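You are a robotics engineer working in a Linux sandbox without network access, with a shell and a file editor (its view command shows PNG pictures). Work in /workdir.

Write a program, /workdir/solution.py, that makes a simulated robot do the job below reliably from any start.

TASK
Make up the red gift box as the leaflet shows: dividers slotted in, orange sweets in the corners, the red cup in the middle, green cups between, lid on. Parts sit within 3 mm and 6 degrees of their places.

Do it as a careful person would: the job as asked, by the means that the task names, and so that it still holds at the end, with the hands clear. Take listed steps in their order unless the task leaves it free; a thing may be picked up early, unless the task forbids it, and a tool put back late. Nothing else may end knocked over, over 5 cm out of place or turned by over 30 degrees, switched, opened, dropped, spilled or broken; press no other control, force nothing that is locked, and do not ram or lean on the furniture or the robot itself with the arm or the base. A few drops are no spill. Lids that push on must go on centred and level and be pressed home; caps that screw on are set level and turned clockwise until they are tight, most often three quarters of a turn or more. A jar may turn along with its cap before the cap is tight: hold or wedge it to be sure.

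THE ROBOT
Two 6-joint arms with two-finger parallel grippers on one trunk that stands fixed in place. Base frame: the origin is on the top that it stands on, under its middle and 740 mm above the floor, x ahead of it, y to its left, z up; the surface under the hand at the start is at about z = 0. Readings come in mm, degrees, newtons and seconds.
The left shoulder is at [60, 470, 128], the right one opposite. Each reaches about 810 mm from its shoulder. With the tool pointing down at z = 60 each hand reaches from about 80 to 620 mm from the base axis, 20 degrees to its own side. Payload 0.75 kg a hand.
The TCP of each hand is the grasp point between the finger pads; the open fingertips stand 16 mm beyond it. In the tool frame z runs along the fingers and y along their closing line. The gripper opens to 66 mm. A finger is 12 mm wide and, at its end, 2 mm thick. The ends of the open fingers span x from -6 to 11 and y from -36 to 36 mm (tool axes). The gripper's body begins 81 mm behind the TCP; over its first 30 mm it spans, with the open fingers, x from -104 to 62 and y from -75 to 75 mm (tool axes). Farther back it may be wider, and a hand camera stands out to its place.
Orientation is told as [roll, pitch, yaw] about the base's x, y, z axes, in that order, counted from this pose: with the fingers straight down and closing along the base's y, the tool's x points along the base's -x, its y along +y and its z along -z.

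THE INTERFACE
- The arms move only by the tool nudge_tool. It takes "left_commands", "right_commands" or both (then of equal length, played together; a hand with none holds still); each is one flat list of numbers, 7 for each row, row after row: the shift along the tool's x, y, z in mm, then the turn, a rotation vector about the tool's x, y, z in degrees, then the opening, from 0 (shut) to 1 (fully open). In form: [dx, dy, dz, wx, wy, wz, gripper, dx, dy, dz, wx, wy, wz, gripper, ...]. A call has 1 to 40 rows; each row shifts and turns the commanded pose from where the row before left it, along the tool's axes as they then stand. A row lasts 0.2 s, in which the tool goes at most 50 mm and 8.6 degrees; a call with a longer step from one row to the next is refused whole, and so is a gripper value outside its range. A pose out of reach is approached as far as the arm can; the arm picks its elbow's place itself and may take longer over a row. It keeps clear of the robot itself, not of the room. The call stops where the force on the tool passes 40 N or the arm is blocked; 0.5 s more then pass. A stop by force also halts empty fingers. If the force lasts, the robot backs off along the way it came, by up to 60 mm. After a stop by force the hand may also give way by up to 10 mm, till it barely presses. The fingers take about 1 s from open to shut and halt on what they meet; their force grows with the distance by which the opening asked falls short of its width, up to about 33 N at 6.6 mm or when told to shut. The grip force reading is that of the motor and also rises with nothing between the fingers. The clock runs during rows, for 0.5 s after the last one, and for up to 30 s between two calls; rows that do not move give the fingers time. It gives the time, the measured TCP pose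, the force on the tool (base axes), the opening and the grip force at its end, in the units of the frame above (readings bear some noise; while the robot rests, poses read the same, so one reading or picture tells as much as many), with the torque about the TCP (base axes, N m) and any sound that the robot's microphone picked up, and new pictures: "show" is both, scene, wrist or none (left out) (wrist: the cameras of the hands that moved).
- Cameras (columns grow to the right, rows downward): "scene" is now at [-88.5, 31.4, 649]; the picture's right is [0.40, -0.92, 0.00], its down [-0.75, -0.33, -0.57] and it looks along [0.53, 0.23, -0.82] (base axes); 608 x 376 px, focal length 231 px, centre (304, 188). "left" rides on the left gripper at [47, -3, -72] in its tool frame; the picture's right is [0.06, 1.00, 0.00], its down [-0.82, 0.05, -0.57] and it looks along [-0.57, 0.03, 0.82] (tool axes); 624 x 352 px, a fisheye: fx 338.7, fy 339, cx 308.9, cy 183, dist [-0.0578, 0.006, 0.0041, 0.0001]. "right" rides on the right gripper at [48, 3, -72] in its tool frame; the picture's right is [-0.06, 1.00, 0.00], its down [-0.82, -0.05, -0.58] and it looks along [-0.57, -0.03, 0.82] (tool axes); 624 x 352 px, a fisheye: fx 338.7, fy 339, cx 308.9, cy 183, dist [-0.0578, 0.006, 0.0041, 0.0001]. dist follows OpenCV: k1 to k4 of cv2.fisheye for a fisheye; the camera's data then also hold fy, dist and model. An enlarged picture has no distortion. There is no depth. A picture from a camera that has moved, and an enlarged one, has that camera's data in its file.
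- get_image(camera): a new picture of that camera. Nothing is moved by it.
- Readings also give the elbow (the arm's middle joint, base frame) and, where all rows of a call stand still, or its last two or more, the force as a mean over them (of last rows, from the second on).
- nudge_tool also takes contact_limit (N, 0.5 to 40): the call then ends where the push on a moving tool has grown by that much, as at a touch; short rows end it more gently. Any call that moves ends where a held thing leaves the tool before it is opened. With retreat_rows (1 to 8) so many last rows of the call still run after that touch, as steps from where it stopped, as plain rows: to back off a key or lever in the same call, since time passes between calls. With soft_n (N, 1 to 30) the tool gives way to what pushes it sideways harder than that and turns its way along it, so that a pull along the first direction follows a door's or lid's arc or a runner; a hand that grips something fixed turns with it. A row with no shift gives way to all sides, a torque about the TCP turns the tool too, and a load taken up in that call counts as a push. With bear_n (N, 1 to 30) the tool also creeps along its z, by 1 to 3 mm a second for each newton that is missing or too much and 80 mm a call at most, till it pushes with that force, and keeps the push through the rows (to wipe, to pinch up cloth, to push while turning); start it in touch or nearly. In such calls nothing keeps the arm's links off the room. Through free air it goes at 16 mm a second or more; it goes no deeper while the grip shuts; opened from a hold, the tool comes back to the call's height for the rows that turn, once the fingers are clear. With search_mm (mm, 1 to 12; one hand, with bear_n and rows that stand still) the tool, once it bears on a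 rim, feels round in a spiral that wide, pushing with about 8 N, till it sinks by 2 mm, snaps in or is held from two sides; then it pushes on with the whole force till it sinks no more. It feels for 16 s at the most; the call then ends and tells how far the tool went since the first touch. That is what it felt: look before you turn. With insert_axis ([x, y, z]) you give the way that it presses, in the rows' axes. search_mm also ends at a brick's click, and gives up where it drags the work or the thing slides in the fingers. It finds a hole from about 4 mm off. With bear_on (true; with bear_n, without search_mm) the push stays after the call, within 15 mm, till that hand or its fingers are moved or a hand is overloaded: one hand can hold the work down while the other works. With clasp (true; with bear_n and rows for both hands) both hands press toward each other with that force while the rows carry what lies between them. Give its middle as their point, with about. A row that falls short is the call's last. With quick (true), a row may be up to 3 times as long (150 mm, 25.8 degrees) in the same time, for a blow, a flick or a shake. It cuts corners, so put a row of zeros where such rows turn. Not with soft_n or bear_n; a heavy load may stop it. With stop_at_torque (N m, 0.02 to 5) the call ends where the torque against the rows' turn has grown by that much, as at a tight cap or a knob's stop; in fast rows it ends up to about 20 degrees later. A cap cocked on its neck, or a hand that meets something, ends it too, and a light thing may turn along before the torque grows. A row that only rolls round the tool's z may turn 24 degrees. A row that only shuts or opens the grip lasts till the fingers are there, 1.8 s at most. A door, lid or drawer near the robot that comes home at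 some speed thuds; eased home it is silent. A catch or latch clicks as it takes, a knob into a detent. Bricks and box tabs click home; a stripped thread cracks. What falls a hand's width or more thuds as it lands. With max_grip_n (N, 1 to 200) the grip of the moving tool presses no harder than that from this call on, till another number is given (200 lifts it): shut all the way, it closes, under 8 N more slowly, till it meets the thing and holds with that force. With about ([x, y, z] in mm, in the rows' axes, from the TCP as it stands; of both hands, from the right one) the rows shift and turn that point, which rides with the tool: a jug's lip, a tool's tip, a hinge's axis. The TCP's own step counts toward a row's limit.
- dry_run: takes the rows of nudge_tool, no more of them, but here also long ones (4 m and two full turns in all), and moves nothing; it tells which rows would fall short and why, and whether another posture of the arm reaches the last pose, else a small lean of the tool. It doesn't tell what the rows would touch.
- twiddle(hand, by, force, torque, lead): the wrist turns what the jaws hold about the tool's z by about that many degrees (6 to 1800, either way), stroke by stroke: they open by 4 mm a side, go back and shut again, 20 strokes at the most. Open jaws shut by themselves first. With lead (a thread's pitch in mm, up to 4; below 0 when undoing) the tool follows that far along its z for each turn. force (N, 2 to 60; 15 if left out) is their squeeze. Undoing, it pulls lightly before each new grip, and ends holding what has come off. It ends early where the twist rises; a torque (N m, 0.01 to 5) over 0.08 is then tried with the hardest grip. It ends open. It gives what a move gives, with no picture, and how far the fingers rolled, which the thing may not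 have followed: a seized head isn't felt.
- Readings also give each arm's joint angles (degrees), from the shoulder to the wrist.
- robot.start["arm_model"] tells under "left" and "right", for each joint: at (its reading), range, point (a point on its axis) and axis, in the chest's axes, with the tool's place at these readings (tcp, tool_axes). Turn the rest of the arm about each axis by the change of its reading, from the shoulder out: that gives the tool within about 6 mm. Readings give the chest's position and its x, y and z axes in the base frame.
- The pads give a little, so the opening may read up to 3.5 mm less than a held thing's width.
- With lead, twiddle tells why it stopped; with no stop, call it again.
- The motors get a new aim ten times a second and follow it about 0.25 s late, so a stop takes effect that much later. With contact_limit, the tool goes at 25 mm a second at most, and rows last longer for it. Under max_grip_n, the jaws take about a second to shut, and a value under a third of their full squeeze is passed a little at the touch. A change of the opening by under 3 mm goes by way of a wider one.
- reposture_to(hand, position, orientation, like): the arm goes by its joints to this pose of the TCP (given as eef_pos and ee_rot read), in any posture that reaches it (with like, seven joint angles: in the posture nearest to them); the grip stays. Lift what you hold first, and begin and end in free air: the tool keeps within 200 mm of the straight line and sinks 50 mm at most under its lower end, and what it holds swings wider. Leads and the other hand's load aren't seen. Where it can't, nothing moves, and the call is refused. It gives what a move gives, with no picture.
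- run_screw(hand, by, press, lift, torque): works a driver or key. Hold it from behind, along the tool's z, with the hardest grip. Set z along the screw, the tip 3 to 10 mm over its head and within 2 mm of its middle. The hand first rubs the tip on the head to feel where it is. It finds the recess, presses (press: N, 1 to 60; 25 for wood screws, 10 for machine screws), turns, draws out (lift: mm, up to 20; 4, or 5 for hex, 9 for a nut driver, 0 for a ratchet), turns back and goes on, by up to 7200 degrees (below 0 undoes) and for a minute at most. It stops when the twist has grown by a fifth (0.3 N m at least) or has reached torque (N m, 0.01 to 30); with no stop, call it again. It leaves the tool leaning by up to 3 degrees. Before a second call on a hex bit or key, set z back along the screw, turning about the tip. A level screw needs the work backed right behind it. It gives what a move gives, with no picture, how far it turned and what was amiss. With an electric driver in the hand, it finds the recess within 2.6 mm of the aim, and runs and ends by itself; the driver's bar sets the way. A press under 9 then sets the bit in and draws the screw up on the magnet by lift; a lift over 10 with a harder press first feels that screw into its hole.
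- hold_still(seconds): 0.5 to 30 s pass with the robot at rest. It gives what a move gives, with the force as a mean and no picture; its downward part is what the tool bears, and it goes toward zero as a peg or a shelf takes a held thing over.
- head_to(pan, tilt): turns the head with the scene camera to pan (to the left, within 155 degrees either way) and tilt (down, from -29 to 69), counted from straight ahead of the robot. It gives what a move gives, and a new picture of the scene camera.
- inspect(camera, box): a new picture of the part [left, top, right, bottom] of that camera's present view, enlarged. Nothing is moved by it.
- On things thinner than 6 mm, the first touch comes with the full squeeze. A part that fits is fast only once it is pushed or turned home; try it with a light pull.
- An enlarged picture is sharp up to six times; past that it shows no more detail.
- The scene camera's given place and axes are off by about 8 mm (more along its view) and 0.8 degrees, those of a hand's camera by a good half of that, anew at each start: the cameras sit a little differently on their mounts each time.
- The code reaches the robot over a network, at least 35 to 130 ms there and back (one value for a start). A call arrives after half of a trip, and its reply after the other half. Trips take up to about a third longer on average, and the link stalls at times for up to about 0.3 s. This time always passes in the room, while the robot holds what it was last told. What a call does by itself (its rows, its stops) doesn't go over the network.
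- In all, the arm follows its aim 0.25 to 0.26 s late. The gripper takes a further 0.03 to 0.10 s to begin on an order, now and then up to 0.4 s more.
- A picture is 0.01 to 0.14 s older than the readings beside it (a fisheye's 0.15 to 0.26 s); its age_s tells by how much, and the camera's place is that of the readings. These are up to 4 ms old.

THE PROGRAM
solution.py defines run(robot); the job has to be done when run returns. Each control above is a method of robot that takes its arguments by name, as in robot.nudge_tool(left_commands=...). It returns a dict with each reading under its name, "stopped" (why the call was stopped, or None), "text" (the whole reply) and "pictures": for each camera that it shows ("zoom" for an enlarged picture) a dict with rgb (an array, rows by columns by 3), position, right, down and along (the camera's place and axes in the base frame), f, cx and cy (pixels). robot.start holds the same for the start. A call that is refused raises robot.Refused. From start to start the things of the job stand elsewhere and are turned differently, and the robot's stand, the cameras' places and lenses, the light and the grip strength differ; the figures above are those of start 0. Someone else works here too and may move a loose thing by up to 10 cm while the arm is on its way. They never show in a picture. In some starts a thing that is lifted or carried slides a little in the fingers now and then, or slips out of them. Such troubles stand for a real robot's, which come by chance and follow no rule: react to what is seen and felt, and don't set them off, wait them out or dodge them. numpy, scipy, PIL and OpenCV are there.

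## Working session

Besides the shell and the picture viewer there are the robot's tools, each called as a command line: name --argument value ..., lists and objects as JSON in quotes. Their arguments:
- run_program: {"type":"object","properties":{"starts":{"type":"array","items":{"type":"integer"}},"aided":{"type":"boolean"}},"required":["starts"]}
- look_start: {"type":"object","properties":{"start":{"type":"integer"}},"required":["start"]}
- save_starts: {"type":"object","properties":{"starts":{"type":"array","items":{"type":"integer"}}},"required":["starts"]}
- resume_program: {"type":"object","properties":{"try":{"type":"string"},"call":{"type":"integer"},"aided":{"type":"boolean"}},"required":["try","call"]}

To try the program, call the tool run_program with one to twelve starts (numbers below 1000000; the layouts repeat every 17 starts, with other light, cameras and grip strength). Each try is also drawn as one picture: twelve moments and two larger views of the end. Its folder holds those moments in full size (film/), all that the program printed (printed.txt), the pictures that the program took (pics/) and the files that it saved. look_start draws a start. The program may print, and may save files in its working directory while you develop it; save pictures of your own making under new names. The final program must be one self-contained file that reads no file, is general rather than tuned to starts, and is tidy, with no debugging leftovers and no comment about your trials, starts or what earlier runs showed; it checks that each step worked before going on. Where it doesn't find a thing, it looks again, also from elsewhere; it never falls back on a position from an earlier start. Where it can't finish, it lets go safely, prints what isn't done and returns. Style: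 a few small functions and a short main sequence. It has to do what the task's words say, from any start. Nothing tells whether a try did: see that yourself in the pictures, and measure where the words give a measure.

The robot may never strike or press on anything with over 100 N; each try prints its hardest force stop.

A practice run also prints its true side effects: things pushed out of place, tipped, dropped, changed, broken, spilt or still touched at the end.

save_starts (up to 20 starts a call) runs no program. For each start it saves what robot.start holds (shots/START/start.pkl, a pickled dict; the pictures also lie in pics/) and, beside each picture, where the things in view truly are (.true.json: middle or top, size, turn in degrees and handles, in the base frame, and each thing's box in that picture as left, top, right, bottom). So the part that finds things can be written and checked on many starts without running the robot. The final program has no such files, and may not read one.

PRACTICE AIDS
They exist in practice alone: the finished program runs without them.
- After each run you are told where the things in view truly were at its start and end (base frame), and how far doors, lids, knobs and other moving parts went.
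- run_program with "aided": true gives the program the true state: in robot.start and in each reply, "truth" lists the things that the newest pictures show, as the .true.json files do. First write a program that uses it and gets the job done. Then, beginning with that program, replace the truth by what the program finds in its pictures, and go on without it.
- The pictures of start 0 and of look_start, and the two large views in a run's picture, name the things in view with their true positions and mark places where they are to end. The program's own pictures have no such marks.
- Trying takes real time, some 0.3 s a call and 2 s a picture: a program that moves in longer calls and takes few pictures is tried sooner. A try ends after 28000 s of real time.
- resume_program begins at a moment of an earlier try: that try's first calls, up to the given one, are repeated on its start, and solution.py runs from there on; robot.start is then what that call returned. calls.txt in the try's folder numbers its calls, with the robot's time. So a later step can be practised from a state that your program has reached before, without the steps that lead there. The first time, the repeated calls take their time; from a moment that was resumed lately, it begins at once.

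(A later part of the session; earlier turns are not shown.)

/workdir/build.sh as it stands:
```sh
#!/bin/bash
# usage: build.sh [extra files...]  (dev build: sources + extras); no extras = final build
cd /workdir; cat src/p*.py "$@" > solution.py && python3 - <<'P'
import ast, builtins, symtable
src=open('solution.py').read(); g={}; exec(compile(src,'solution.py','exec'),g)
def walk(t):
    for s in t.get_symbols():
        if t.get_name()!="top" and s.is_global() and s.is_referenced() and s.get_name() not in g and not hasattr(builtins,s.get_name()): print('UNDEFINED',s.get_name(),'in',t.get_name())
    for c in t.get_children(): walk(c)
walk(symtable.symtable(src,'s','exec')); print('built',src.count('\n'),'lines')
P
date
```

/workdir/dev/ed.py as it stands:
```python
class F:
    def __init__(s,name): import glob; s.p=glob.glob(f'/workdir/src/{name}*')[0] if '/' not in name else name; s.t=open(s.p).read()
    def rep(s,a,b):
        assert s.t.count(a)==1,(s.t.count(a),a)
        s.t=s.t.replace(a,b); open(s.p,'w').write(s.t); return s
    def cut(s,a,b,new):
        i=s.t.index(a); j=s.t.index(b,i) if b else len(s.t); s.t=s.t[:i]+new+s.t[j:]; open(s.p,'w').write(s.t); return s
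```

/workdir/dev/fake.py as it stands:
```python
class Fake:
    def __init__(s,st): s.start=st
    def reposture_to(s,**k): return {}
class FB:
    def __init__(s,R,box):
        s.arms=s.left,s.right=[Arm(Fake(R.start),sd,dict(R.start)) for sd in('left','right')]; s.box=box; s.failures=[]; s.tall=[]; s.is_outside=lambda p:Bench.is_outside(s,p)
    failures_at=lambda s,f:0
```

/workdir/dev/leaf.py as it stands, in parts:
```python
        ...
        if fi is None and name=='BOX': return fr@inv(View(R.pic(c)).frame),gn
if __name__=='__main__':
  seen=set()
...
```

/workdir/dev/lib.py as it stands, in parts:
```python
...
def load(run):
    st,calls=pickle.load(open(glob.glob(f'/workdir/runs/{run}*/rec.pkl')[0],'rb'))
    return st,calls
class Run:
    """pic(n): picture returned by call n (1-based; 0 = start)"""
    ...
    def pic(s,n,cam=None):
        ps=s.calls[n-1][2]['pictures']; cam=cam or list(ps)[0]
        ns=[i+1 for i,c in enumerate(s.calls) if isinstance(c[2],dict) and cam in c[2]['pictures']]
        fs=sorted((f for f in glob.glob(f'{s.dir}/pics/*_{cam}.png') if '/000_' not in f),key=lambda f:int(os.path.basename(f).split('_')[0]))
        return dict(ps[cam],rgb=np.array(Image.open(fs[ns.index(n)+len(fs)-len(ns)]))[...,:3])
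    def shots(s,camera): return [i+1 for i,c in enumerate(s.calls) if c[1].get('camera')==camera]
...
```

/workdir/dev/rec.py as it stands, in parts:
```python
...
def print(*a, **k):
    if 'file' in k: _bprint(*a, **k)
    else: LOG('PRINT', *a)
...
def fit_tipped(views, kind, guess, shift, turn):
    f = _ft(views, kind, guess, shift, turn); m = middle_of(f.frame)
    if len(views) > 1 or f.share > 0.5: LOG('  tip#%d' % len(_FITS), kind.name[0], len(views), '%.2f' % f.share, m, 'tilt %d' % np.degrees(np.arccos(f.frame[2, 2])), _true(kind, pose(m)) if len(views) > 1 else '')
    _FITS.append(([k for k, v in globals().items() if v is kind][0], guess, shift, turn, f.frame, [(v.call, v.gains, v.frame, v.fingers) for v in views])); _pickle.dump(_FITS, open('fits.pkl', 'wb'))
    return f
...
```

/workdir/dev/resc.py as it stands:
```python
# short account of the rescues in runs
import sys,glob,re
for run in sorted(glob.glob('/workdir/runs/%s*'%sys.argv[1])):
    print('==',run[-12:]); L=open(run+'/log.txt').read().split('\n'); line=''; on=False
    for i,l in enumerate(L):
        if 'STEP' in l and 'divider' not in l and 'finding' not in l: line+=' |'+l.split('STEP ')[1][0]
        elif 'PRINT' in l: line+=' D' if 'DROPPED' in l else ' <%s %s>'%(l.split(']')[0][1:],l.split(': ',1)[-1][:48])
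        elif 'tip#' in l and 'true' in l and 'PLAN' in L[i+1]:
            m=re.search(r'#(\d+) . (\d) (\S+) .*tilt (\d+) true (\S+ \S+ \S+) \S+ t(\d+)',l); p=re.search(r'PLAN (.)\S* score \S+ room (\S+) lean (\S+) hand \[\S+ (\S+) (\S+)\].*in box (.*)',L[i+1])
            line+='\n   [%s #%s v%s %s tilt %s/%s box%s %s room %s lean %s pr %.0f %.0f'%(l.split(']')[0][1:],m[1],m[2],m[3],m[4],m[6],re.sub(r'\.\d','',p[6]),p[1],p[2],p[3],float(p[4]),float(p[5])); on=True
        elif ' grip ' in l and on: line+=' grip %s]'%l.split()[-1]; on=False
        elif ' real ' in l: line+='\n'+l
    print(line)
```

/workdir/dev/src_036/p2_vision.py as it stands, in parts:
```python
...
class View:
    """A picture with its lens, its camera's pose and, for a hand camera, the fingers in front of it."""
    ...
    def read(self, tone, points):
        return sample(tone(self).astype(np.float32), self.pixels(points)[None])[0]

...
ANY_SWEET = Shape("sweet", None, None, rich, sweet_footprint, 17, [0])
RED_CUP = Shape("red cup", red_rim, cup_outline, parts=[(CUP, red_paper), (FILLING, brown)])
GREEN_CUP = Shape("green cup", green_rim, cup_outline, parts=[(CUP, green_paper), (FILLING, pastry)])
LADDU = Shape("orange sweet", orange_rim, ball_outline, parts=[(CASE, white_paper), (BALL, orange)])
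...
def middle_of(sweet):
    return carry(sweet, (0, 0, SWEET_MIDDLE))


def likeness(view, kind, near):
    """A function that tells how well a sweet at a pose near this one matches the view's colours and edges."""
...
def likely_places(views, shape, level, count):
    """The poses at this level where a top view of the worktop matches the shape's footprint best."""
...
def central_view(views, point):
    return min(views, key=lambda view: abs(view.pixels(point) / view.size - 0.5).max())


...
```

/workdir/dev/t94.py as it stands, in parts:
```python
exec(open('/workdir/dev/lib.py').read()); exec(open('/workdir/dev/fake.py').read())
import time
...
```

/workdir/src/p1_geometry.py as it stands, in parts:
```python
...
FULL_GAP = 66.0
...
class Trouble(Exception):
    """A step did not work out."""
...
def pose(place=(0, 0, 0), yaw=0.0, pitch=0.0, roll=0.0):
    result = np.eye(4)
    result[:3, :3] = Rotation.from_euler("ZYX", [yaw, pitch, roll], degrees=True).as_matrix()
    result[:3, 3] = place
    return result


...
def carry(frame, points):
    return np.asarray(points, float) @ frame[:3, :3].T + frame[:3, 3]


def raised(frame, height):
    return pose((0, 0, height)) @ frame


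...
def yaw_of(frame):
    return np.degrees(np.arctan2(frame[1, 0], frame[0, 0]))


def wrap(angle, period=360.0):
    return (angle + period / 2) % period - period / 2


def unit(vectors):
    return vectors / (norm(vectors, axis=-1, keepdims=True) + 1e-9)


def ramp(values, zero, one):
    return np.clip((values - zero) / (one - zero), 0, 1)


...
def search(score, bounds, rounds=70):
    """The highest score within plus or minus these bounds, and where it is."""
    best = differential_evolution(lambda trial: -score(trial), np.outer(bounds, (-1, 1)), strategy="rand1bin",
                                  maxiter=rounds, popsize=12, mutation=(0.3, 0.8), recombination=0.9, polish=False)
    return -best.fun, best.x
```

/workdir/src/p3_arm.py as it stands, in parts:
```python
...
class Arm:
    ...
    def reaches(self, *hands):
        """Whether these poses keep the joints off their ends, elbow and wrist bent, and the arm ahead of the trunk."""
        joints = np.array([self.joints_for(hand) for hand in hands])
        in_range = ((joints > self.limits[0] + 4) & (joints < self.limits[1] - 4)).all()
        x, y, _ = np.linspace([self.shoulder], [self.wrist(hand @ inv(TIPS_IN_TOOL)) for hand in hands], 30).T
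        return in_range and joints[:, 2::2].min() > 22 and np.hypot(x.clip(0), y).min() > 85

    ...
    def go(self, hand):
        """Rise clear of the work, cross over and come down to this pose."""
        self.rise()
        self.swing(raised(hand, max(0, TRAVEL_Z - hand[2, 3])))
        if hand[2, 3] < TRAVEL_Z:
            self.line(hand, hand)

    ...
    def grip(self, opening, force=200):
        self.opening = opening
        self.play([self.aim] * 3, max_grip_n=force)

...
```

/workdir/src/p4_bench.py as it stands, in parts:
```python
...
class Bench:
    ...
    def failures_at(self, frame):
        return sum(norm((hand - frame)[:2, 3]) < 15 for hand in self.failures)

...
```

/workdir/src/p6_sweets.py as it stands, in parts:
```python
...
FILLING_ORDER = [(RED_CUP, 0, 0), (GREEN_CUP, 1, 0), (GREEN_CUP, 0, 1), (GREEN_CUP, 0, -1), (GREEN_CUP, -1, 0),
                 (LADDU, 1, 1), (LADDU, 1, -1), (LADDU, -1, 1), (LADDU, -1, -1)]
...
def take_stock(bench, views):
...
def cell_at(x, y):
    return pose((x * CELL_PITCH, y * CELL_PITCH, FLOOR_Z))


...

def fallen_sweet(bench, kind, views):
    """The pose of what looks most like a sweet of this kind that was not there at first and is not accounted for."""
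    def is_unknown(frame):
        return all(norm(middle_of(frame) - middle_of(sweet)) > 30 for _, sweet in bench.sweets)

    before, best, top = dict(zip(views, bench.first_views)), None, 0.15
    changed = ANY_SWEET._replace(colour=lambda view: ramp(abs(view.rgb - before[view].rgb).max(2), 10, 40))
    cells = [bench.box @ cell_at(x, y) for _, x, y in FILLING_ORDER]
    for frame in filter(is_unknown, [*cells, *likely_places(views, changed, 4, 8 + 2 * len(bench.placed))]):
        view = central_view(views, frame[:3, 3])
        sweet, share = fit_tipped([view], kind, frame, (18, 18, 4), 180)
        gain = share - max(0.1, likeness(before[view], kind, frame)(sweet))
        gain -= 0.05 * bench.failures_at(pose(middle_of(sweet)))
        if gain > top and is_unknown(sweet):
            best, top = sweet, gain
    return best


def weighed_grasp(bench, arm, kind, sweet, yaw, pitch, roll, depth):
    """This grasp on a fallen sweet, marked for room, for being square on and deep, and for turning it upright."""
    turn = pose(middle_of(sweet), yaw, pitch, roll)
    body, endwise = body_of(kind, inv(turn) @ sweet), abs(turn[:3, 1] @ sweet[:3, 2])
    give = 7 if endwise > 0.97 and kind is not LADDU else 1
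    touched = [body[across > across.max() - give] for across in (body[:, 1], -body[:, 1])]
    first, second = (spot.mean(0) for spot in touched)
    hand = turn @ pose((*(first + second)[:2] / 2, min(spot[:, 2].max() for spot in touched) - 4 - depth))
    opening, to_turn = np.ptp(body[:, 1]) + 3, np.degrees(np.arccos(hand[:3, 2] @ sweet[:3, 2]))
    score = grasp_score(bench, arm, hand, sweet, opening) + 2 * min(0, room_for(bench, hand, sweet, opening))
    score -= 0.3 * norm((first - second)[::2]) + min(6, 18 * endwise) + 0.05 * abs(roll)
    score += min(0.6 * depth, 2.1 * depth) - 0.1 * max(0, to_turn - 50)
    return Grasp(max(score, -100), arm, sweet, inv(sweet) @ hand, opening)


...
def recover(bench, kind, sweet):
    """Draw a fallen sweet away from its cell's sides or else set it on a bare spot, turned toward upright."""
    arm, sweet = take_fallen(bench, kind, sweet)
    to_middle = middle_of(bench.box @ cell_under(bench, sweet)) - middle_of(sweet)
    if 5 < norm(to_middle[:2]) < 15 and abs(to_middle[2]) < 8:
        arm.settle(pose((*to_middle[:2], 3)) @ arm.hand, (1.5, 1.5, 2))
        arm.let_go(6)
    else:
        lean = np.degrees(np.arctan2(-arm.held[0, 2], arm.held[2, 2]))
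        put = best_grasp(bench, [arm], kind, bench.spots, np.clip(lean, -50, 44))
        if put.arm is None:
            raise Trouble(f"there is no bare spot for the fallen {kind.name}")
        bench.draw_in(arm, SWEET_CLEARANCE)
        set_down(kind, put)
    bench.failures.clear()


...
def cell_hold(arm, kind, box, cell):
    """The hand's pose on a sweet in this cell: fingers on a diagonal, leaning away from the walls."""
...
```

run_program --starts '[391,393,396,399,402,407]' --aided true

```text
start 391: the program ran to its end; ended at 2155 s after 1268 calls; force stops 0; side effects: none; picture: runs/039_start391/film.png
truly, at the start (base frame, mm): red gift box middle [322.0, 109.0, 26.0], turned -93.0 degrees; gold divider middle [237.0, 340.0, 22.0], turned -88.0 degrees; gold divider middle [273.0, 341.0, 22.0], turned -88.0 degrees; gold divider middle [309.0, 343.0, 22.0], turned -88.0 degrees; gold divider middle [345.0, 344.0, 22.0], turned -88.0 degrees; orange laddu middle [272.0, -95.0, 23.0], turned -43.0 degrees; orange laddu middle [189.0, -241.0, 19.0], turned 164.0 degrees; orange laddu middle [271.0, -209.0, 23.0], turned -175.0 degrees; orange laddu middle [399.0, -49.0, 23.0], turned -144.0 degrees; cup of fried rings middle [82.0, 102.0, 16.0], turned -165.0 degrees; cup of fried rings middle [344.0, -207.0, 20.0], turned -34.0 degrees; cup of fried rings middle [413.0, -121.0, 20.0], turned 33.0 degrees; cup of fried rings middle [188.0, -117.0, 16.0], turned 165.0 degrees; cup of fried coils middle [417.0, -206.0, 20.0], turned 107.0 degrees; window lid middle [490.0, 328.0, 17.0], turned -89.0 degrees; square steel tray middle [342.0, -134.0, 6.0], turned -89.0 degrees
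truly, at the end (base frame, mm): red gift box middle [319.0, 94.0, 26.0], turned -95.0 degrees; gold divider middle [348.0, 92.0, 20.0], turned -95.0 degrees; gold divider middle [289.0, 96.0, 20.0], turned -95.0 degrees; gold divider middle [321.0, 124.0, 20.0], turned -5.0 degrees; gold divider middle [316.0, 65.0, 20.0], turned -5.0 degrees; orange laddu middle [381.0, 148.0, 25.0], turned 93.0 degrees; orange laddu middle [265.0, 158.0, 25.0], turned -175.0 degrees; orange laddu middle [254.0, 41.0, 25.0], turned 145.0 degrees; orange laddu middle [372.0, 30.0, 25.0], turned -95.0 degrees; cup of fried rings middle [378.0, 88.0, 22.0], turned 67.0 degrees; cup of fried rings middle [313.0, 35.0, 22.0], turned 42.0 degrees; cup of fried rings middle [261.0, 98.0, 22.0], turned -129.0 degrees; cup of fried rings middle [322.0, 153.0, 22.0], turned -71.0 degrees; cup of fried coils middle [319.0, 94.0, 22.0], turned 142.0 degrees; window lid middle [319.0, 94.0, 63.0], turned -95.0 degrees; white grooved roller middle [304.0, 575.0, 32.0], turned -19.0 degrees

start 393: the program ran to its end; ended at 1364 s after 916 calls; force stops 0; side effects: none; picture: runs/039_start393/film.png
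truly, at the start (base frame, mm): red gift box middle [305.0, 61.0, 26.0], turned -94.0 degrees; gold divider middle [275.0, 295.0, 22.0], turned -96.0 degrees; gold divider middle [311.0, 292.0, 22.0], turned -96.0 degrees; gold divider middle [347.0, 288.0, 22.0], turned -96.0 degrees; gold divider middle [383.0, 284.0, 22.0], turned -96.0 degrees; orange laddu middle [129.0, -140.0, 19.0], turned -68.0 degrees; orange laddu middle [159.0, -293.0, 19.0], turned 19.0 degrees; orange laddu middle [262.0, -252.0, 23.0], turned 179.0 degrees; orange laddu middle [427.0, -111.0, 23.0], turned 133.0 degrees; cup of fried rings middle [99.0, -45.0, 16.0], turned 172.0 degrees; cup of fried rings middle [466.0, -378.0, 16.0], turned -9.0 degrees; cup of fried rings middle [407.0, -274.0, 20.0], turned 168.0 degrees; cup of fried rings middle [327.0, -231.0, 20.0], turned -118.0 degrees; cup of fried coils middle [404.0, -197.0, 20.0], turned 28.0 degrees; window lid middle [539.0, 267.0, 17.0], turned -90.0 degrees; square steel tray middle [342.0, -185.0, 6.0], turned -95.0 degrees
truly, at the end (base frame, mm): red gift box middle [298.0, 54.0, 26.0], turned -96.0 degrees; gold divider middle [327.0, 51.0, 20.0], turned -96.0 degrees; gold divider middle [270.0, 57.0, 20.0], turned -96.0 degrees; gold divider middle [302.0, 83.0, 20.0], turned -6.0 degrees; gold divider middle [296.0, 25.0, 20.0], turned -6.0 degrees; orange laddu middle [363.0, 106.0, 25.0], turned -114.0 degrees; orange laddu middle [246.0, 118.0, 25.0], turned -125.0 degrees; orange laddu middle [350.0, -12.0, 25.0], turned -81.0 degrees; orange laddu middle [234.0, 2.0, 25.0], turned 0.0 degrees; cup of fried rings middle [306.0, 113.0, 22.0], turned -1.0 degrees; cup of fried rings middle [239.0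, 60.0, 22.0], turned 129.0 degrees; cup of fried rings middle [291.0, -6.0, 22.0], turned 119.0 degrees; cup of fried rings middle [358.0, 47.0, 22.0], turned 31.0 degrees; cup of fried coils middle [298.0, 54.0, 22.0], turned 132.0 degrees; window lid middle [299.0, 54.0, 63.0], turned -96.0 degrees; brass barrel middle [335.0, -415.0, 57.0], turned -90.0 degrees

start 396: the program ran to its end; ended at 1574 s after 1068 calls; force stops 0; side effects: none; picture: runs/039_start396/film.png
truly, at the start (base frame, mm): red gift box middle [323.0, -12.0, 26.0], turned -90.0 degrees; gold divider middle [168.0, 239.0, 22.0], turned -100.0 degrees; gold divider middle [204.0, 233.0, 22.0], turned -100.0 degrees; gold divider middle [239.0, 227.0, 22.0], turned -100.0 degrees; gold divider middle [275.0, 220.0, 22.0], turned -100.0 degrees; orange laddu middle [94.0, -67.0, 19.0], turned -121.0 degrees; orange laddu middle [240.0, -237.0, 23.0], turned 137.0 degrees; orange laddu middle [499.0, -392.0, 19.0], turned 146.0 degrees; orange laddu middle [111.0, 79.0, 19.0], turned 63.0 degrees; cup of fried rings middle [108.0, -348.0, 16.0], turned 145.0 degrees; cup of fried rings middle [63.0, -268.0, 16.0], turned -117.0 degrees; cup of fried rings middle [357.0, -170.0, 20.0], turned 161.0 degrees; cup of fried rings middle [386.0, -237.0, 20.0], turned 59.0 degrees; cup of fried coils middle [97.0, -164.0, 16.0], turned -49.0 degrees; window lid middle [471.0, 232.0, 17.0], turned -176.0 degrees; square steel tray middle [313.0, -237.0, 6.0], turned -90.0 degrees
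truly, at the end (base frame, mm): red gift box middle [321.0, -15.0, 26.0], turned -91.0 degrees; gold divider middle [292.0, -16.0, 20.0], turned -91.0 degrees; gold divider middle [350.0, -15.0, 20.0], turned -90.0 degrees; gold divider middle [321.0, -45.0, 20.0], turned -1.0 degrees; gold divider middle [322.0, 14.0, 20.0], turned 0.0 degrees; orange laddu middle [264.0, 44.0, 25.0], turned 106.0 degrees; orange laddu middle [380.0, 44.0, 25.0], turned -20.0 degrees; orange laddu middle [260.0, -74.0, 25.0], turned 50.0 degrees; orange laddu middle [379.0, -76.0, 25.0], turned -98.0 degrees; cup of fried rings middle [263.0, -15.0, 22.0], turned 57.0 degrees; cup of fried rings middle [320.0, -74.0, 22.0], turned -103.0 degrees; cup of fried rings middle [381.0, -16.0, 22.0], turned 0.0 degrees; cup of fried rings middle [322.0, 44.0, 22.0], turned 125.0 degrees; cup of fried coils middle [322.0, -16.0, 22.0], turned 76.0 degrees; window lid middle [321.0, -16.0, 63.0], turned 180.0 degrees; brass barrel middle [335.0, -465.0, 57.0], turned -90.0 degrees

start 399: the program ran to its end; ended at 1735 s after 1118 calls; force stops 0; side effects: none; picture: runs/039_start399/film.png
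truly, at the start (base frame, mm): red gift box middle [318.0, 67.0, 26.0], turned -90.0 degrees; gold divider middle [163.0, 261.0, 22.0], turned -73.0 degrees; gold divider middle [197.0, 272.0, 22.0], turned -73.0 degrees; gold divider middle [232.0, 282.0, 22.0], turned -73.0 degrees; gold divider middle [266.0, 293.0, 22.0], turned -73.0 degrees; orange laddu middle [150.0, 102.0, 19.0], turned -99.0 degrees; orange laddu middle [113.0, -268.0, 19.0], turned -63.0 degrees; orange laddu middle [240.0, -188.0, 23.0], turned -162.0 degrees; orange laddu middle [102.0, -1.0, 19.0], turned 118.0 degrees; cup of fried rings middle [249.0, -124.0, 20.0], turned -19.0 degrees; cup of fried rings middle [376.0, -185.0, 20.0], turned -176.0 degrees; cup of fried rings middle [461.0, -77.0, 16.0], turned -85.0 degrees; cup of fried rings middle [77.0, -191.0, 16.0], turned 119.0 degrees; cup of fried coils middle [490.0, -357.0, 16.0], turned -109.0 degrees; window lid middle [470.0, 283.0, 17.0], turned -93.0 degrees; square steel tray middle [313.0, -187.0, 6.0], turned -90.0 degrees
truly, at the end (base frame, mm): red gift box middle [313.0, 75.0, 26.0], turned -92.0 degrees; gold divider middle [342.0, 74.0, 20.0], turned -92.0 degrees; gold divider middle [283.0, 77.0, 20.0], turned -92.0 degrees; gold divider middle [313.0, 105.0, 20.0], turned -2.0 degrees; gold divider middle [311.0, 45.0, 20.0], turned -2.0 degrees; orange laddu middle [256.0, 137.0, 25.0], turned 108.0 degrees; orange laddu middle [251.0, 19.0, 25.0], turned 68.0 degrees; orange laddu middle [368.0, 15.0, 25.0], turned -41.0 degrees; orange laddu middle [374.0, 132.0, 25.0], turned 26.0 degrees; cup of fried rings middle [371.0, 72.0, 22.0], turned -159.0 degrees; cup of fried rings middle [313.0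, 135.0, 22.0], turned -30.0 degrees; cup of fried rings middle [254.0, 78.0, 22.0], turned -48.0 degrees; cup of fried rings middle [310.0, 15.0, 22.0], turned -162.0 degrees; cup of fried coils middle [312.0, 76.0, 22.0], turned -8.0 degrees; window lid middle [313.0, 75.0, 63.0], turned -92.0 degrees; brass barrel middle [335.0, -415.0, 57.0], turned -90.0 degrees

start 402: the program ran to its end; ended at 2010 s after 1104 calls; force stops 0; side effects: none; picture: runs/039_start402/film.png
truly, at the start (base frame, mm): red gift box middle [274.0, 58.0, 26.0], turned -91.0 degrees; gold divider middle [140.0, 275.0, 22.0], turned -92.0 degrees; gold divider middle [176.0, 274.0, 22.0], turned -92.0 degrees; gold divider middle [212.0, 273.0, 22.0], turned -92.0 degrees; gold divider middle [248.0, 272.0, 22.0], turned -92.0 degrees; orange laddu middle [352.0, -190.0, 23.0], turned -77.0 degrees; orange laddu middle [52.0, 80.0, 19.0], turned -69.0 degrees; orange laddu middle [201.0, -254.0, 23.0], turned -178.0 degrees; orange laddu middle [126.0, -180.0, 19.0], turned 108.0 degrees; cup of fried rings middle [355.0, -110.0, 20.0], turned 105.0 degrees; cup of fried rings middle [277.0, -197.0, 20.0], turned -156.0 degrees; cup of fried rings middle [-7.0, -136.0, 16.0], turned 173.0 degrees; cup of fried rings middle [388.0, -357.0, 16.0], turned -134.0 degrees; cup of fried coils middle [347.0, -259.0, 20.0], turned 104.0 degrees; window lid middle [430.0, 286.0, 17.0], turned -87.0 degrees; brass barrel middle [285.0, -415.0, 57.0], turned -90.0 degrees
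truly, at the end (base frame, mm): red gift box middle [274.0, 55.0, 26.0], turned -91.0 degrees; gold divider middle [304.0, 55.0, 20.0], turned -91.0 degrees; gold divider middle [244.0, 56.0, 20.0], turned -91.0 degrees; gold divider middle [274.0, 84.0, 20.0], turned -1.0 degrees; gold divider middle [274.0, 26.0, 20.0], turned -1.0 degrees; orange laddu middle [309.0, 31.0, 53.0], turned -107.0 degrees; orange laddu middle [217.0, 114.0, 25.0], turned -115.0 degrees; orange laddu middle [334.0, 112.0, 25.0], turned 156.0 degrees; orange laddu middle [332.0, -6.0, 25.0], turned -156.0 degrees; cup of fried rings middle [276.0, 113.0, 22.0], turned -138.0 degrees; cup of fried rings middle [334.0, 56.0, 22.0], turned 105.0 degrees; cup of fried rings middle [215.0, 55.0, 22.0], turned 141.0 degrees; cup of fried rings middle [272.0, -5.0, 22.0], turned -90.0 degrees; cup of fried coils middle [274.0, 56.0, 22.0], turned 5.0 degrees; window lid middle [430.0, 286.0, 17.0], turned -87.0 degrees; brass barrel middle [285.0, -415.0, 57.0], turned -90.0 degrees

start 407: the program ran to its end; ended at 2417 s after 1279 calls; force stops 0; side effects: none; picture: runs/039_start407/film.png
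truly, at the start (base frame, mm): red gift box middle [255.0, -5.0, 26.0], turned -90.0 degrees; gold divider middle [67.0, 227.0, 22.0], turned -104.0 degrees; gold divider middle [101.0, 218.0, 22.0], turned -104.0 degrees; gold divider middle [136.0, 209.0, 22.0], turned -104.0 degrees; gold divider middle [171.0, 200.0, 22.0], turned -104.0 degrees; orange laddu middle [400.0, 13.0, 19.0], turned -174.0 degrees; orange laddu middle [67.0, -307.0, 19.0], turned 108.0 degrees; orange laddu middle [227.0, -172.0, 23.0], turned 161.0 degrees; orange laddu middle [80.0, -167.0, 19.0], turned -149.0 degrees; cup of fried rings middle [81.0, 66.0, 16.0], turned -153.0 degrees; cup of fried rings middle [263.0, -310.0, 20.0], turned -35.0 degrees; cup of fried rings middle [316.0, -151.0, 20.0], turned 72.0 degrees; cup of fried rings middle [300.0, -243.0, 20.0], turned 168.0 degrees; cup of fried coils middle [373.0, -411.0, 16.0], turned 105.0 degrees; window lid middle [436.0, 217.0, 17.0], turned -93.0 degrees; brass barrel middle [285.0, -465.0, 57.0], turned -90.0 degrees
truly, at the end (base frame, mm): red gift box middle [262.0, -25.0, 26.0], turned -87.0 degrees; gold divider middle [292.0, -24.0, 20.0], turned -87.0 degrees; gold divider middle [232.0, -27.0, 20.0], turned -87.0 degrees; gold divider middle [263.0, -55.0, 20.0], turned 3.0 degrees; gold divider middle [260.0, 4.0, 20.0], turned 3.0 degrees; orange laddu middle [324.0, -82.0, 25.0], turned 129.0 degrees; orange laddu middle [200.0, 30.0, 25.0], turned 34.0 degrees; orange laddu middle [285.0, -18.0, 52.0], turned -54.0 degrees; orange laddu middle [315.0, 39.0, 25.0], turned 70.0 degrees; cup of fried rings middle [263.0, -87.0, 22.0], turned -91.0 degrees; cup of fried rings middle [202.0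, -31.0, 22.0], turned 123.0 degrees; cup of fried rings middle [258.0, 35.0, 22.0], turned -47.0 degrees; cup of fried rings middle [320.0, -24.0, 22.0], turned -143.0 degrees; cup of fried coils middle [254.0, -29.0, 22.0], turned 99.0 degrees; window lid middle [436.0, 217.0, 17.0], turned -93.0 degrees; white grooved roller middle [254.0, 475.0, 32.0], turned -19.0 degrees
```

```bash
cd /workdir; python dev/resc.py '039_start40[27]' | cut -c1-330; python dev/score.py 039
```

```text
== 039_start402
 |r D
   [289 #365 v4 0.71 tilt 83/82 box[64 -199 24] r room 13.7 lean -67 pr 17 4 grip 41.0] |g D |g D |g D
   [481 #486 v3 0.74 tilt 176/180 box[173 -199 14] r room 15.8 lean 128 pr -50 9 grip 39.8]
   [516 #516 v3 0.64 tilt 85/82 box[-174 -126 21] r room 15.4 lean 95 pr 10 -2 grip 40.7]
   [579 #573 v4 0.73 tilt 83/82 box[-191 -189 20] r room 18.6 lean -7 pr 27 3 grip 33.7]
   [613 #602 v3 0.75 tilt 83/82 box[-131 -148 20] r room 14.2 lean -44 pr 38 12 grip 40.2] |g D
   [697 #658 v3 0.52 tilt 108/83 box[-108 -16 21] l room 3.2 lean 86 pr -22 -14 grip 40.3] |o D |o D |o D |o <923 no orange sweet is in sight and in reach> <943 no orange sweet is in sight and in reach> <963 no orange sweet is in sight and in reach> <983 no orange sweet is in sight and in reach> <1003 no orange sweet is in sight
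[1104] real 2456 cpu 600
== 039_start407
 |r <282 the red cup does not stand where it was seen> D |g D |g D |g D |g D |o D <557 stopped in row 9 (right hand): the held thing le> |o D
   [633 #563 v3 0.69 tilt 130/120 box[61 -64 26] l room -0.2 lean 105 pr -26 -10 grip 39.7]
   [668 #590 v3 0.70 tilt 126/120 box[58 -61 26] l room -0.9 lean 104 pr -25 -7 grip 39.3]
   [710 #617 v3 0.73 tilt 128/121 box[-170 122 20] r room 14.1 lean 122 pr -7 15 grip 40.2]
   [748 #646 v4 0.84 tilt 97/91 box[-152 -148 19] r room 14.7 lean 61 pr -36 -6 grip 40.0] <787 stopped in row 16 (right hand): the held thing l>
   [816 #701 v4 0.97 tilt 4/0 box[51 -54 25] r room -0.8 lean 4 pr 8 2 grip 38.7] <842 stopped in row 4 (right hand): the held thing le>
   [872 #732 v4 0.94 tilt 8/0 box[55 -52 26] r room -0.7 lean 1 pr -6 -4 grip 36.1]
   [922 #763 v4 0.96 tilt 10/0 box[59 -51 26] r room -0.2 lean 8 pr 4 -9 grip 36.1]
   [973 #794 v4 0.94 tilt 6/0 box[64 -55 25] r room -1.0 lean 18 pr 14 -5 grip 36.5] |o D |o <1098 no orange sweet is in sight and in reach> <1118 no orange sweet is in sight and in reach> <1138 no orange sweet is in sight and in reach> <1158 no orange sweet is in sight and in reach> <1178 no orange sweet is in sight and in reac
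[1279] real 2837 cpu 710
039_start391 OK  div 0.8 coi 0.0 rin 2.2 lad 2.0 lid 0.5 1268
     [261] red cup: DROPPED
     [313] NOTE nudge_tool ['heard: thud']
     [315] green cup: DROPPED
     [368] green cup: DROPPED
     [461] green cup: DROPPED
     [557] NOTE nudge_tool ['heard: thud']
     [559] green cup: DROPPED
     [613] orange sweet: DROPPED
     [665] NOTE nudge_tool ['heard: thud']
     [667] orange sweet: DROPPED
     [742] orange sweet: DROPPED
     [781] orange sweet: stopped in row 3 (left hand): the held thing left the tool
     [868] orange sweet: DROPPED
     [908] orange sweet: stopped in row 3 (right hand): the held thing left the tool
     [994] orange sweet: stopped in row 4 (left hand): the held thing left the tool
039_start393 OK  div 1.3 coi 0.0 rin 1.9 lad 1.3 lid 1.1 916
     [261] NOTE nudge_tool ['heard: thud']
     [263] red cup: DROPPED
     [314] NOTE nudge_tool ['heard: thud']
     [316] green cup: DROPPED
     [362] NOTE nudge_tool ['heard: thud']
     [364] green cup: DROPPED
     [413] NOTE nudge_tool ['heard: thud']
     [415] green cup: DROPPED
     [465] NOTE nudge_tool ['heard: thud']
     [467] green cup: DROPPED
     [539] orange sweet: DROPPED
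     [662] NOTE nudge_tool ['heard: thud']
     [664] orange sweet: DROPPED
     [715] NOTE nudge_tool ['heard: thud']
     [717] orange sweet: DROPPED
     [764] NOTE nudge_tool ['heard: thud']
     [766] orange sweet: DROPPED
039_start396 OK  div 1.6 coi 1.4 rin 1.4 lad 1.5 lid 1.1 1068
     [294] NOTE nudge_tool ['heard: thud']
     [296] red cup: DROPPED
     [345] NOTE nudge_tool ['heard: thud']
     [347] green cup: DROPPED
     [402] green cup: DROPPED
     [453] green cup: DROPPED
     [508] NOTE nudge_tool ['heard: thud']
     [510] green cup: DROPPED
     [575] NOTE nudge_tool ['heard: thud']
     [577] orange sweet: DROPPED
     [629] NOTE nudge_tool ['heard: thud']
     [631] orange sweet: DROPPED
     [701] NOTE nudge_tool ['heard: thud']
     [703] orange sweet: DROPPED
     [799] orange sweet: DROPPED
     [851] orange sweet: stopped in row 3 (left hand): the held thing left the tool
039_start399 OK  div 1.2 coi 1.4 rin 2.3 lad 2.2 lid 0.5 1118
     [282] NOTE nudge_tool ['heard: thud']
     [284] red cup: DROPPED
     [355] NOTE nudge_tool ['heard: thud']
     [357] green cup: DROPPED
     [402] green cup: the green cup does not stand where it was seen
     [423] NOTE nudge_tool ['heard: thud']
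     [425] green cup: DROPPED
     [479] green cup: DROPPED
     [538] NOTE nudge_tool ['heard: thud']
     [540] green cup: DROPPED
     [694] NOTE nudge_tool ['heard: thud']
     [696] orange sweet: DROPPED
     [811] NOTE nudge_tool ['heard: thud']
     [813] orange sweet: DROPPED
     [887] NOTE nudge_tool ['heard: thud']
     [889] orange sweet: DROPPED
     [971] orange sweet: DROPPED
039_start402 FAIL div 0.7 coi 1.0 rin 2.3 lad 104.7 lid 282.4 1104
     [270] red cup: DROPPED
     [361] green cup: DROPPED
     [409] NOTE nudge_tool ['heard: thud']
     [411] green cup: DROPPED
     [465] green cup: DROPPED
     [681] green cup: DROPPED
     [766] NOTE nudge_tool ['heard: thud']
     [768] orange sweet: DROPPED
     [816] NOTE nudge_tool ['heard: thud']
     [818] orange sweet: DROPPED
     [873] orange sweet: DROPPED
     [923] orange sweet: no orange sweet is in sight and in reach
     [943] orange sweet: no orange sweet is in sight and in reach
     [963] orange sweet: no orange sweet is in sight and in reach
     [983] orange sweet: no orange sweet is in sight and in reach
     [1003] orange sweet: no orange sweet is in sight and in reach
     [1023] orange sweet: no orange sweet is in sight and in reach
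     [1043] orange sweet: no orange sweet is in sight and in reach
     [1063] orange sweet: no orange sweet is in sight and in reach
     [1083] orange sweet: no orange sweet is in sight and in reach
     [1103] orange sweet: no orange sweet is in sight and in reach
     [1104] Not done: orange sweet, last check of the red cup, last check of the green cup, last check of the orange sweet, lid
039_start407 FAIL div 0.8 coi 8.9 rin 3.7 lad 108.2 lid 301.5 1279
     [282] red cup: the red cup does not stand where it was seen
     [305] NOTE nudge_tool ['heard: thud, thud']
     [307] red cup: DROPPED
     [356] NOTE nudge_tool ['heard: thud']
     [358] green cup: DROPPED
     [409] green cup: DROPPED
     [438] NOTE nudge_tool ['heard: thud']
     [440] green cup: DROPPED
     [485] NOTE nudge_tool ['heard: thud']
     [487] green cup: DROPPED
     [537] orange sweet: DROPPED
     [557] orange sweet: stopped in row 9 (right hand): the held thing left the tool
     [613] orange sweet: DROPPED
     [787] orange sweet: stopped in row 16 (right hand): the held thing left the tool
     [842] orange sweet: stopped in row 4 (right hand): the held thing left the tool
     [1042] NOTE nudge_tool ['heard: thud']
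     [1044] orange sweet: DROPPED
     [1098] orange sweet: no orange sweet is in sight and in reach
     [1118] orange sweet: no orange sweet is in sight and in reach
     [1138] orange sweet: no orange sweet is in sight and in reach
     [1158] orange sweet: no orange sweet is in sight and in reach
     [1178] orange sweet: no orange sweet is in sight and in reach
     [1198] orange sweet: no orange sweet is in sight and in reach
     [1218] orange sweet: no orange sweet is in sight and in reach
     [1238] orange sweet: no orange sweet is in sight and in reach
     [1258] orange sweet: no orange sweet is in sight and in reach
     [1278] orange sweet: no orange sweet is in sight and in reach
     [1279] Not done: orange sweet, last check of the red cup, last check of the green cup, last check of the orange sweet, lid
```

```bash
cd /workdir && cat dev/surveys.py; grep -l fallen_sweet dev/t*.py; python dev/resc.py '039_start39[16]' | cut -c1-230; awk -F'[][]' '$2>=826 && $2<=1030' runs/039_start407/log.txt | grep -v "settle\|box 0\|box 1" | cut -c1-200
```

```text
# collects the sweet surveys of aided runs: (run, call, views, box, truths in program frame)
exec(open('/workdir/dev/lib.py').read())
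KN={'cup of fried coils':'r','cup of fried rings':'g','orange laddu':'o'}
def surveys(prefixes,every=3):
  for run in sorted(sum((glob.glob('/workdir/runs/%s*'%a) for a in prefixes),[])):
    R=Run(os.path.basename(run)); fs=pickle.load(open(R.dir+'/fits.pkl','rb')); sc=R.shots('scene'); seen=[]; box=None
    for f in fs:
        c,g,fr,fi=f[5][0]
        if fi is not None: continue
        if f[0]=='BOX': box=f[4]
        if f[0] in('LADDU','GREEN_CUP','RED_CUP'):
            e=c
            while e+1 in sc and e<c+3: e+=1
            if e in seen: continue
            seen.append(e)
            if (len(seen)-1)%every: continue
            corr=fr@inv(View(R.pic(c)).frame); vs=[View(R.pic(k),g) for k in range(e-3,e+1)]
            for v in vs: v.frame=corr@v.frame
            T={tuple(t['centre']):t for k in range(e-4,e+1) for t in R.calls[k-1][2].get('truth') or []}.values()
            tb=[t for t in T if t['name']=='red gift box']
            if not tb: continue
            M=box@inv(pose((*tb[0]['centre'][:2],0),yaw_of(box)+wrap(tb[0]['yaw']-yaw_of(box),90)))
            yield os.path.basename(run),e,vs,box,[(KN[t['name']],carry(M,t['centre'])) for t in T if t['name'] in KN and abs(np.subtract(t['centre'],tb[0]['centre']))[:2].max()>100]
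== 039_start391
 |r D |g D |g D |g D
   [488 #467 v4 0.52 tilt 8/0 box[5 -54 26] l room 0.2 lean 32 pr 28 9 grip 38.5] |g D |o D |o D |o D
   [768 #598 v4 0.93 tilt 9/0 box[-56 65 26] l room 0.3 lean 32 pr 24 6 grip 37.4] <781 stopped in row 3 (left hand): the held thing lef> |o D
   [888 #651 v4 0.85 tilt 87/79 box[-52 -51 26] r room -3.1 lean -72 pr 14 5 grip 33.4] <908 stopped in row 3 (right hand): the held thing le>
   [931 #682 v4 0.90 tilt 88/78 box[-56 -53 26] l room -2.9 lean 75 pr -12 1 grip 37.5]
   [981 #717 v4 0.85 tilt 89/78 box[-65 -53 26] l room -0.7 lean 48 pr -16 -16 grip 42.8] <994 stopped in row 4 (left hand): the held thing lef>
   [1024 #753 v4 0.84 tilt 89/79 box[-66 -58 26] l room -1.9 lean -77 pr 12 -8 grip 38.6]
   [1068 #783 v4 0.88 tilt 85/78 box[-56 -60 26] l room -1.7 lean -61 pr 25 -6 grip 35.4] |l |l |l |l |l |l |l |l |l |l |h
[1268] real 2372 cpu 446
== 039_start396
 |r D |g D |g D |g D |g D |o D |o D |o D |o D
   [826 #592 v4 0.55 tilt 28/0 box[-63 -63 29] l room -0.3 lean 46 pr 23 -10 grip 35.8] <851 stopped in row 3 (left hand): the held thing lef>
   [882 #620 v4 0.77 tilt 11/0 box[-65 -66 27] l room -0.5 lean -41 pr -39 2 grip 37.9] |l |l |l |l |l |l |l |l |l |l |h
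[1068] real 1571 cpu 177
[833]     grip right 38.7
[842] PRINT orange sweet: stopped in row 4 (right hand): the held thing left the tool; the commanded pose is now the measured one
[854]   fit#705 orange sweet 1.00 [-3.4 5.5 -0.2 -0.0 -0.0 -0.0] at [315.7 -62.6 5.8] true 313 -54 25 y126 t0
[854]   fit#706 orange sweet 0.93 [-0.4 0.5 -0.3 -0.0 -0.0 -0.0] at [315.2 -62.1 5.5] true 313 -54 25 y126 t0
[862]   sweets o65,-312
[862]   tip#711 o 1 0.84 [317.8 -62.6 21.1] tilt 23 
[862]   tip#722 o 1 0.84 [318.5 -62.2 20.1] tilt 20 
[862]   PLAN right score -13.8 room -3.0 lean -11 hand [133.8 3.4 -7.0] op 42 mid in hand [0.4 0.5 5.2] in box [57.6 -53.5 21.1]
[872]   tip#732 o 4 0.94 [315.3 -61.6 21.2] tilt 8 true 313 -54 25 y126 t0
[872]   PLAN right score -4.2 room -0.7 lean 1 hand [143.1 -5.8 -4.5] op 43 mid in hand [-0.0 -0.0 -0.3] in box [55.2 -52.3 26.3]
[876]   tip#733 o 5 0.92 [314.7 -61.0 21.4] tilt 8 true 313 -54 25 y126 t0
[886]     grip right 36.1
[904]   fit#736 orange sweet 1.00 [0.8 6.8 -0.3 -0.0 0.0 -0.0] at [323.7 -69.5 5.7] true 321 -61 25 y128 t0
[904]   fit#737 orange sweet 0.97 [-0.3 0.6 -0.2 -0.0 -0.0 -0.0] at [323.4 -68.9 5.5] true 321 -61 25 y128 t0
[912]   sweets o65,-312
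[912]   tip#742 o 1 0.83 [322.4 -69.0 25.3] tilt 21 
[912]   tip#757 o 1 0.84 [327.1 -70.0 19.6] tilt 20 
[912]   PLAN right score -13.8 room -4.6 lean 0 hand [139.1 14.0 -15.1] op 42 mid in hand [0.2 0.1 2.8] in box [62.9 -52.9 19.6]
[922]   tip#763 o 4 0.96 [323.9 -68.6 20.9] tilt 10 true 321 -61 25 y128 t0
[922]   PLAN right score -2.6 room -0.2 lean 8 hand [131.2 4.1 -9.1] op 43 mid in hand [-0.0 0.1 -0.1] in box [59.9 -51.2 26.8]
[926]   tip#764 o 5 0.98 [322.9 -68.1 21.7] tilt 12 true 321 -61 25 y128 t0
[937]     grip right 36.1
[955]   fit#767 orange sweet 1.00 [5.5 3.0 -0.2 -0.0 0.0 -0.0] at [325.7 -79.6 5.8] true 324 -71 25 y130 t0
[955]   fit#768 orange sweet 0.80 [0.1 0.4 0.0 -0.0 0.0 -0.0] at [325.8 -79.2 5.8] true 324 -71 25 y130 t0
[963]   sweets o65,-312
[963]   tip#773 o 1 0.84 [327.9 -79.2 22.0] tilt 28 
[963]   PLAN right score -12.6 room -3.9 lean -25 hand [-176.4 3.1 -1.4] op 43 mid in hand [0.7 0.0 2.1] in box [66.6 -55.7 22.0]
[973]   tip#794 o 4 0.94 [325.5 -78.9 19.8] tilt 6 true 324 -71 25 y130 t0
[973]   PLAN right score -3.5 room -1.0 lean 18 hand [145.4 14.3 -4.9] op 42 mid in hand [-0.2 0.0 1.1] in box [64.2 -55.3 25.8]
[977]   tip#795 o 5 1.01 [325.7 -78.2 21.4] tilt 8 true 324 -71 25 y130 t0
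[989]     grip right 36.5
[1006]   fit#798 orange sweet 1.00 [2.2 1.8 0.4 -0.0 0.0 0.0] at [327.1 -87.3 6.4] true 325 -79 25 y129 t0
[1006]   fit#799 orange sweet 0.95 [-0.2 0.3 0.0 -0.0 -0.0 -0.0] at [326.9 -87.0 6.4] true 325 -79 25 y129 t0
[1010]     grip left 36.3
[1012]   fit#801 orange sweet 0.89 [0.0 0.2 0.3 -0.0 0.0 0.0] at [326.5 -87.3 47.9] true 325 -80 66 y129 t0
[1019]   fit#803 orange sweet 1.00 [1.0 -0.4 0.7 0.0 0.0 0.0] at [326.0 -89.5 6.6] true 324 -82 25 y129 t0
[1019]   fit#804 orange sweet 1.00 [-0.4 0.3 0.5 -0.0 -0.0 0.0] at [325.6 -89.2 7.1] true 324 -82 25 y129 t0
[1019] STEP orange sweet -1 1
[1029]   sweets o65,-312
[1029]   tip#821 o 1 0.52 [346.0 -92.5 18.6] tilt 90 
```

```bash
cd /workdir && python - <<'E'
exec(open('dev/ed.py').read())
F('p6').cut('def fallen_sweet(','def weighed_grasp(','''def is_unknown(bench, view, sweet):
    """Whether this sweet neither touches a known one nor merely shows in line with it."""
    sight = unit(middle_of(sweet) - view.frame[:3, 3])
    offsets = [middle_of(sweet) - middle_of(other) for _, other in bench.sweets]
    return all(norm(offset) > 30 and norm(np.cross(sight, offset)) > 14 for offset in offsets)


def fallen_sweet(bench, kind, views):
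    """The pose of what looks most like a sweet of this kind that was not there at first and is not accounted for."""
    before, best, top = dict(zip(views, bench.first_views)), None, 0.15
    changed = ANY_SWEET._replace(colour=lambda view: ramp(abs(view.rgb - before[view].rgb).max(2), 10, 40))
    in_cells = [bench.box @ cell_at(x, y) for _, x, y in FILLING_ORDER]
    on_top = [raised(bench.box @ cell_at(x, y), 30) for x, y in product((-1, -0.5, 0, 0.5, 1), repeat=2)]
    for frame in [*in_cells, *on_top, *likely_places(views, changed, 4, 8 + 2 * len(bench.placed))]:
        view = central_view(views, frame[:3, 3])
        if is_unknown(bench, view, frame):
            sweet, share = fit_tipped([view], kind, frame, (18, 18, 4), 180)
            gain = share - max(0.1, likeness(before[view], kind, frame)(sweet))
            gain -= 0.05 * bench.failures_at(pose(middle_of(sweet))) + 0.002 * frame[2, 3]
            if gain > top and is_unknown(bench, view, sweet):
                best, top = sweet, gain
    return best


''').rep('''    if 5 < norm(to_middle[:2]) < 15 and abs(to_middle[2]) < 8:''','''    if bench.failures_at(arm.hand) > 1 and 5 < norm(to_middle[:2]) < 15 and abs(to_middle[2]) < 8:''').rep(
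'''    """Draw a fallen sweet away from its cell's sides or else set it on a bare spot, turned toward upright."""''',
'''    """Set a fallen sweet on a bare spot, turned toward upright, or where that failed draw it off its cell's sides."""''')
E
awk 'length>120' src/*.py
cat > dev/t96.py <<'E'
exec(open('/workdir/dev/lib.py').read()); exec(open('/workdir/dev/fake.py').read())
import re
KN={'cup of fried coils':RED_CUP,'cup of fried rings':GREEN_CUP,'orange laddu':LADDU}
def cases(run):
    R=Run(run); fs=pickle.load(open(R.dir+'/fits.pkl','rb')); sc=R.shots('scene'); n=-1; first=None
    for l in open(R.dir+'/log.txt'):
        if re.search('STEP (red|green|orange)',l): n+=1; seen=0
        if '  sweets' in l:
            e=int(l[1:l.index(']')])
            if e not in sc: continue
            f=[f for f in fs if f[0]=='BOX' and f[5][0][3] is None and f[5][0][0]<=e][-1]; c,g,fr,_=f[5][0]; box=f[4]
            corr=fr@inv(View(R.pic(c)).frame); vs=[View(R.pic(k),g) for k in range(e-3,e+1)]
            for v in vs: v.frame=corr@v.frame
            first=first or vs; kind=FILLING_ORDER[n][0]
            have=len(re.findall(' '+kind.name[0]+r'-?\d',l))+sum(k is kind for k,_,_ in FILLING_ORDER[:n])
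            if have>=sum(k is kind for k,_,_ in FILLING_ORDER): continue
            seen+=1
            if seen>2: continue
            b=FB(R,box); b.first_views=first; b.placed={(x,y):k for k,x,y in FILLING_ORDER[:n]}; take_stock(b,vs)
            T={tuple(t['centre']):t for k in range(e-4,e+1) for t in R.calls[k-1][2].get('truth') or []}.values()
            tb=[t for t in T if t['name']=='red gift box']
            if not tb: continue
            M=box@inv(pose((*tb[0]['centre'][:2],0),yaw_of(box)+wrap(tb[0]['yaw']-yaw_of(box),90)))
            tr=[carry(M,t['centre']) for t in T if KN.get(t['name']) is kind]
            tr=[p for p in tr if all(norm(p-middle_of(s))>20 for _,s in b.sweets)]
            yield e,b,kind,vs,tr
if __name__=='__main__':
  for run in sys.argv[1:]:
    for e,b,kind,vs,tr in cases(run):
        s=fallen_sweet(b,kind,vs); m=None if s is None else middle_of(s)
        print(run,e,kind.name[0],len(b.placed),'true',*[carry(inv(b.box),p).round() for p in tr],'found',None if s is None else carry(inv(b.box),m).round(),'' if s is not None and tr and min(norm(m-p) for p in tr)<12 else '<<<',flush=True)
E
export OMP_NUM_THREADS=1; (timeout 560 python dev/t96.py 039_start402 039_start391 039_start396 038_start381 > dev/o1.txt 2>&1 &  timeout 560 python dev/t96.py 039_start407 039_start399 039_start393 038_start384 > dev/o2.txt 2>&1; wait); cat dev/o1.txt dev/o2.txt
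```

```text
039_start402 279 r 0 true [  66. -201.   24.] found [  69. -201.   18.] 
039_start402 474 g 3 true [ 173. -204.   16.] found [ 171. -202.   20.] 
039_start402 509 g 3 true [-174. -126.   20.] found [-175. -126.   18.] 
039_start402 690 g 4 true [-115.  -17.   19.] found [-116.  -18.   21.] 
039_start402 882 o 7 true [ 35. -23.  53.] found [ 37. -23.  51.] 
039_start402 909 o 8 true [ 35. -23.  53.] found [ 37. -23.  51.] 
039_start402 929 o 8 true [ 35. -23.  53.] found [ 35. -23.  54.] 
039_start391 478 g 3 true [  4. -55.  22.] found [  5. -55.  26.] 
039_start391 758 o 7 true [-58.  66.  25.] found [-56.  67.  22.] 
039_start391 878 o 8 true [-51. -52.  27.] found [-48. -47.  26.] 
039_start391 921 o 8 true [-54. -55.  27.] found [-45. -51.  21.] 
039_start396 815 o 8 true [-65. -63.  25.] found [-62. -66.  20.] 
039_start396 871 o 8 true [-66. -66.  25.] found [-63. -68.  19.] 
038_start381 281 r 0 true [ 64. -66.  30.] found [ 74. -66.  18.] <<<
038_start381 317 r 0 true [ 57. -60.  25.] found [ 64. -56.  22.] 
038_start381 639 g 1 true [ 50. -64.  26.] found [ 53. -64.  23.] 
038_start381 674 g 1 true [ 55. -60.  25.] found [ 57. -63.  19.] 
039_start407 547 o 5 true [27.  5. 53.] found [29. 12. 54.] 
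039_start407 569 o 5 true [27.  5. 53.] found [30. 12. 52.] 
039_start407 597 o 6 true [26.  5. 53.] found [27. 12. 56.] 
039_start407 623 o 6 true [ 59. -64.  24.] [25.  5. 53.] found [18.  6. 58.] 
039_start407 1029 o 7 true [23.  7. 52.] found [24. 12. 58.] 
039_start407 1053 o 7 true [23.  7. 52.] found [25. 12. 57.] 
039_start407 1084 o 8 true [23.  6. 52.] found [23. 12. 56.] 
039_start407 1104 o 8 true [23.  6. 52.] found [17. 11. 58.] 
039_start399 585 g 4 true [-54.  -7.  22.] found [-46.  -5.  22.] 
039_start399 624 g 4 true [-54.  -5.  22.] found [-45.  -4.  20.] 
039_start399 705 o 5 true [-117.   45.   19.] found [-118.   44.   23.] 
039_start393 556 o 5 true [66. 65. 25.] found [70. 67. 20.] 
039_start393 595 o 5 true [62. 66. 25.] found [66. 67. 20.] 
038_start384 310 r 0 true [-62. -49.  26.] found [-57. -52.  19.] 
038_start384 355 r 0 true [-56. -59.  25.] found [-51. -63.  18.] 
038_start384 524 g 1 true [-49. -52.  25.] found [-47. -52.  20.] 
038_start384 558 g 1 true [-56. -54.  26.] found [-44. -55.  18.] <<<
```

```bash
cd /workdir && cat > dev/x_drop4.py <<'E'

_rng = np.random.default_rng(); _dropped = []; _sic = set_in_cell
def set_in_cell(bench, arm, kind, cell):
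    """practice only: the first sweet for each of the last cells is dropped over the filled ones"""
    if arm.held is None or len(bench.placed) in _dropped or len(bench.placed) < 4: return _sic(bench, arm, kind, cell)
    _dropped.append(len(bench.placed)); hold = cell_hold(arm, kind, bench.box, cell)
    for _ in range(50):
        hand = raised(bench.box @ cell_at(*_rng.uniform(-0.9, 0.9, 2)) @ hold, 80)
        if arm.reaches(hand): break
    arm.go(hand); arm.held = None; arm.grip(FULL_GAP)
    raise Trouble('DROPPED')
E
./build.sh dev/rec.py dev/x_drop4.py
```

```text
built 1700 lines
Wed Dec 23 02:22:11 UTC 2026
```

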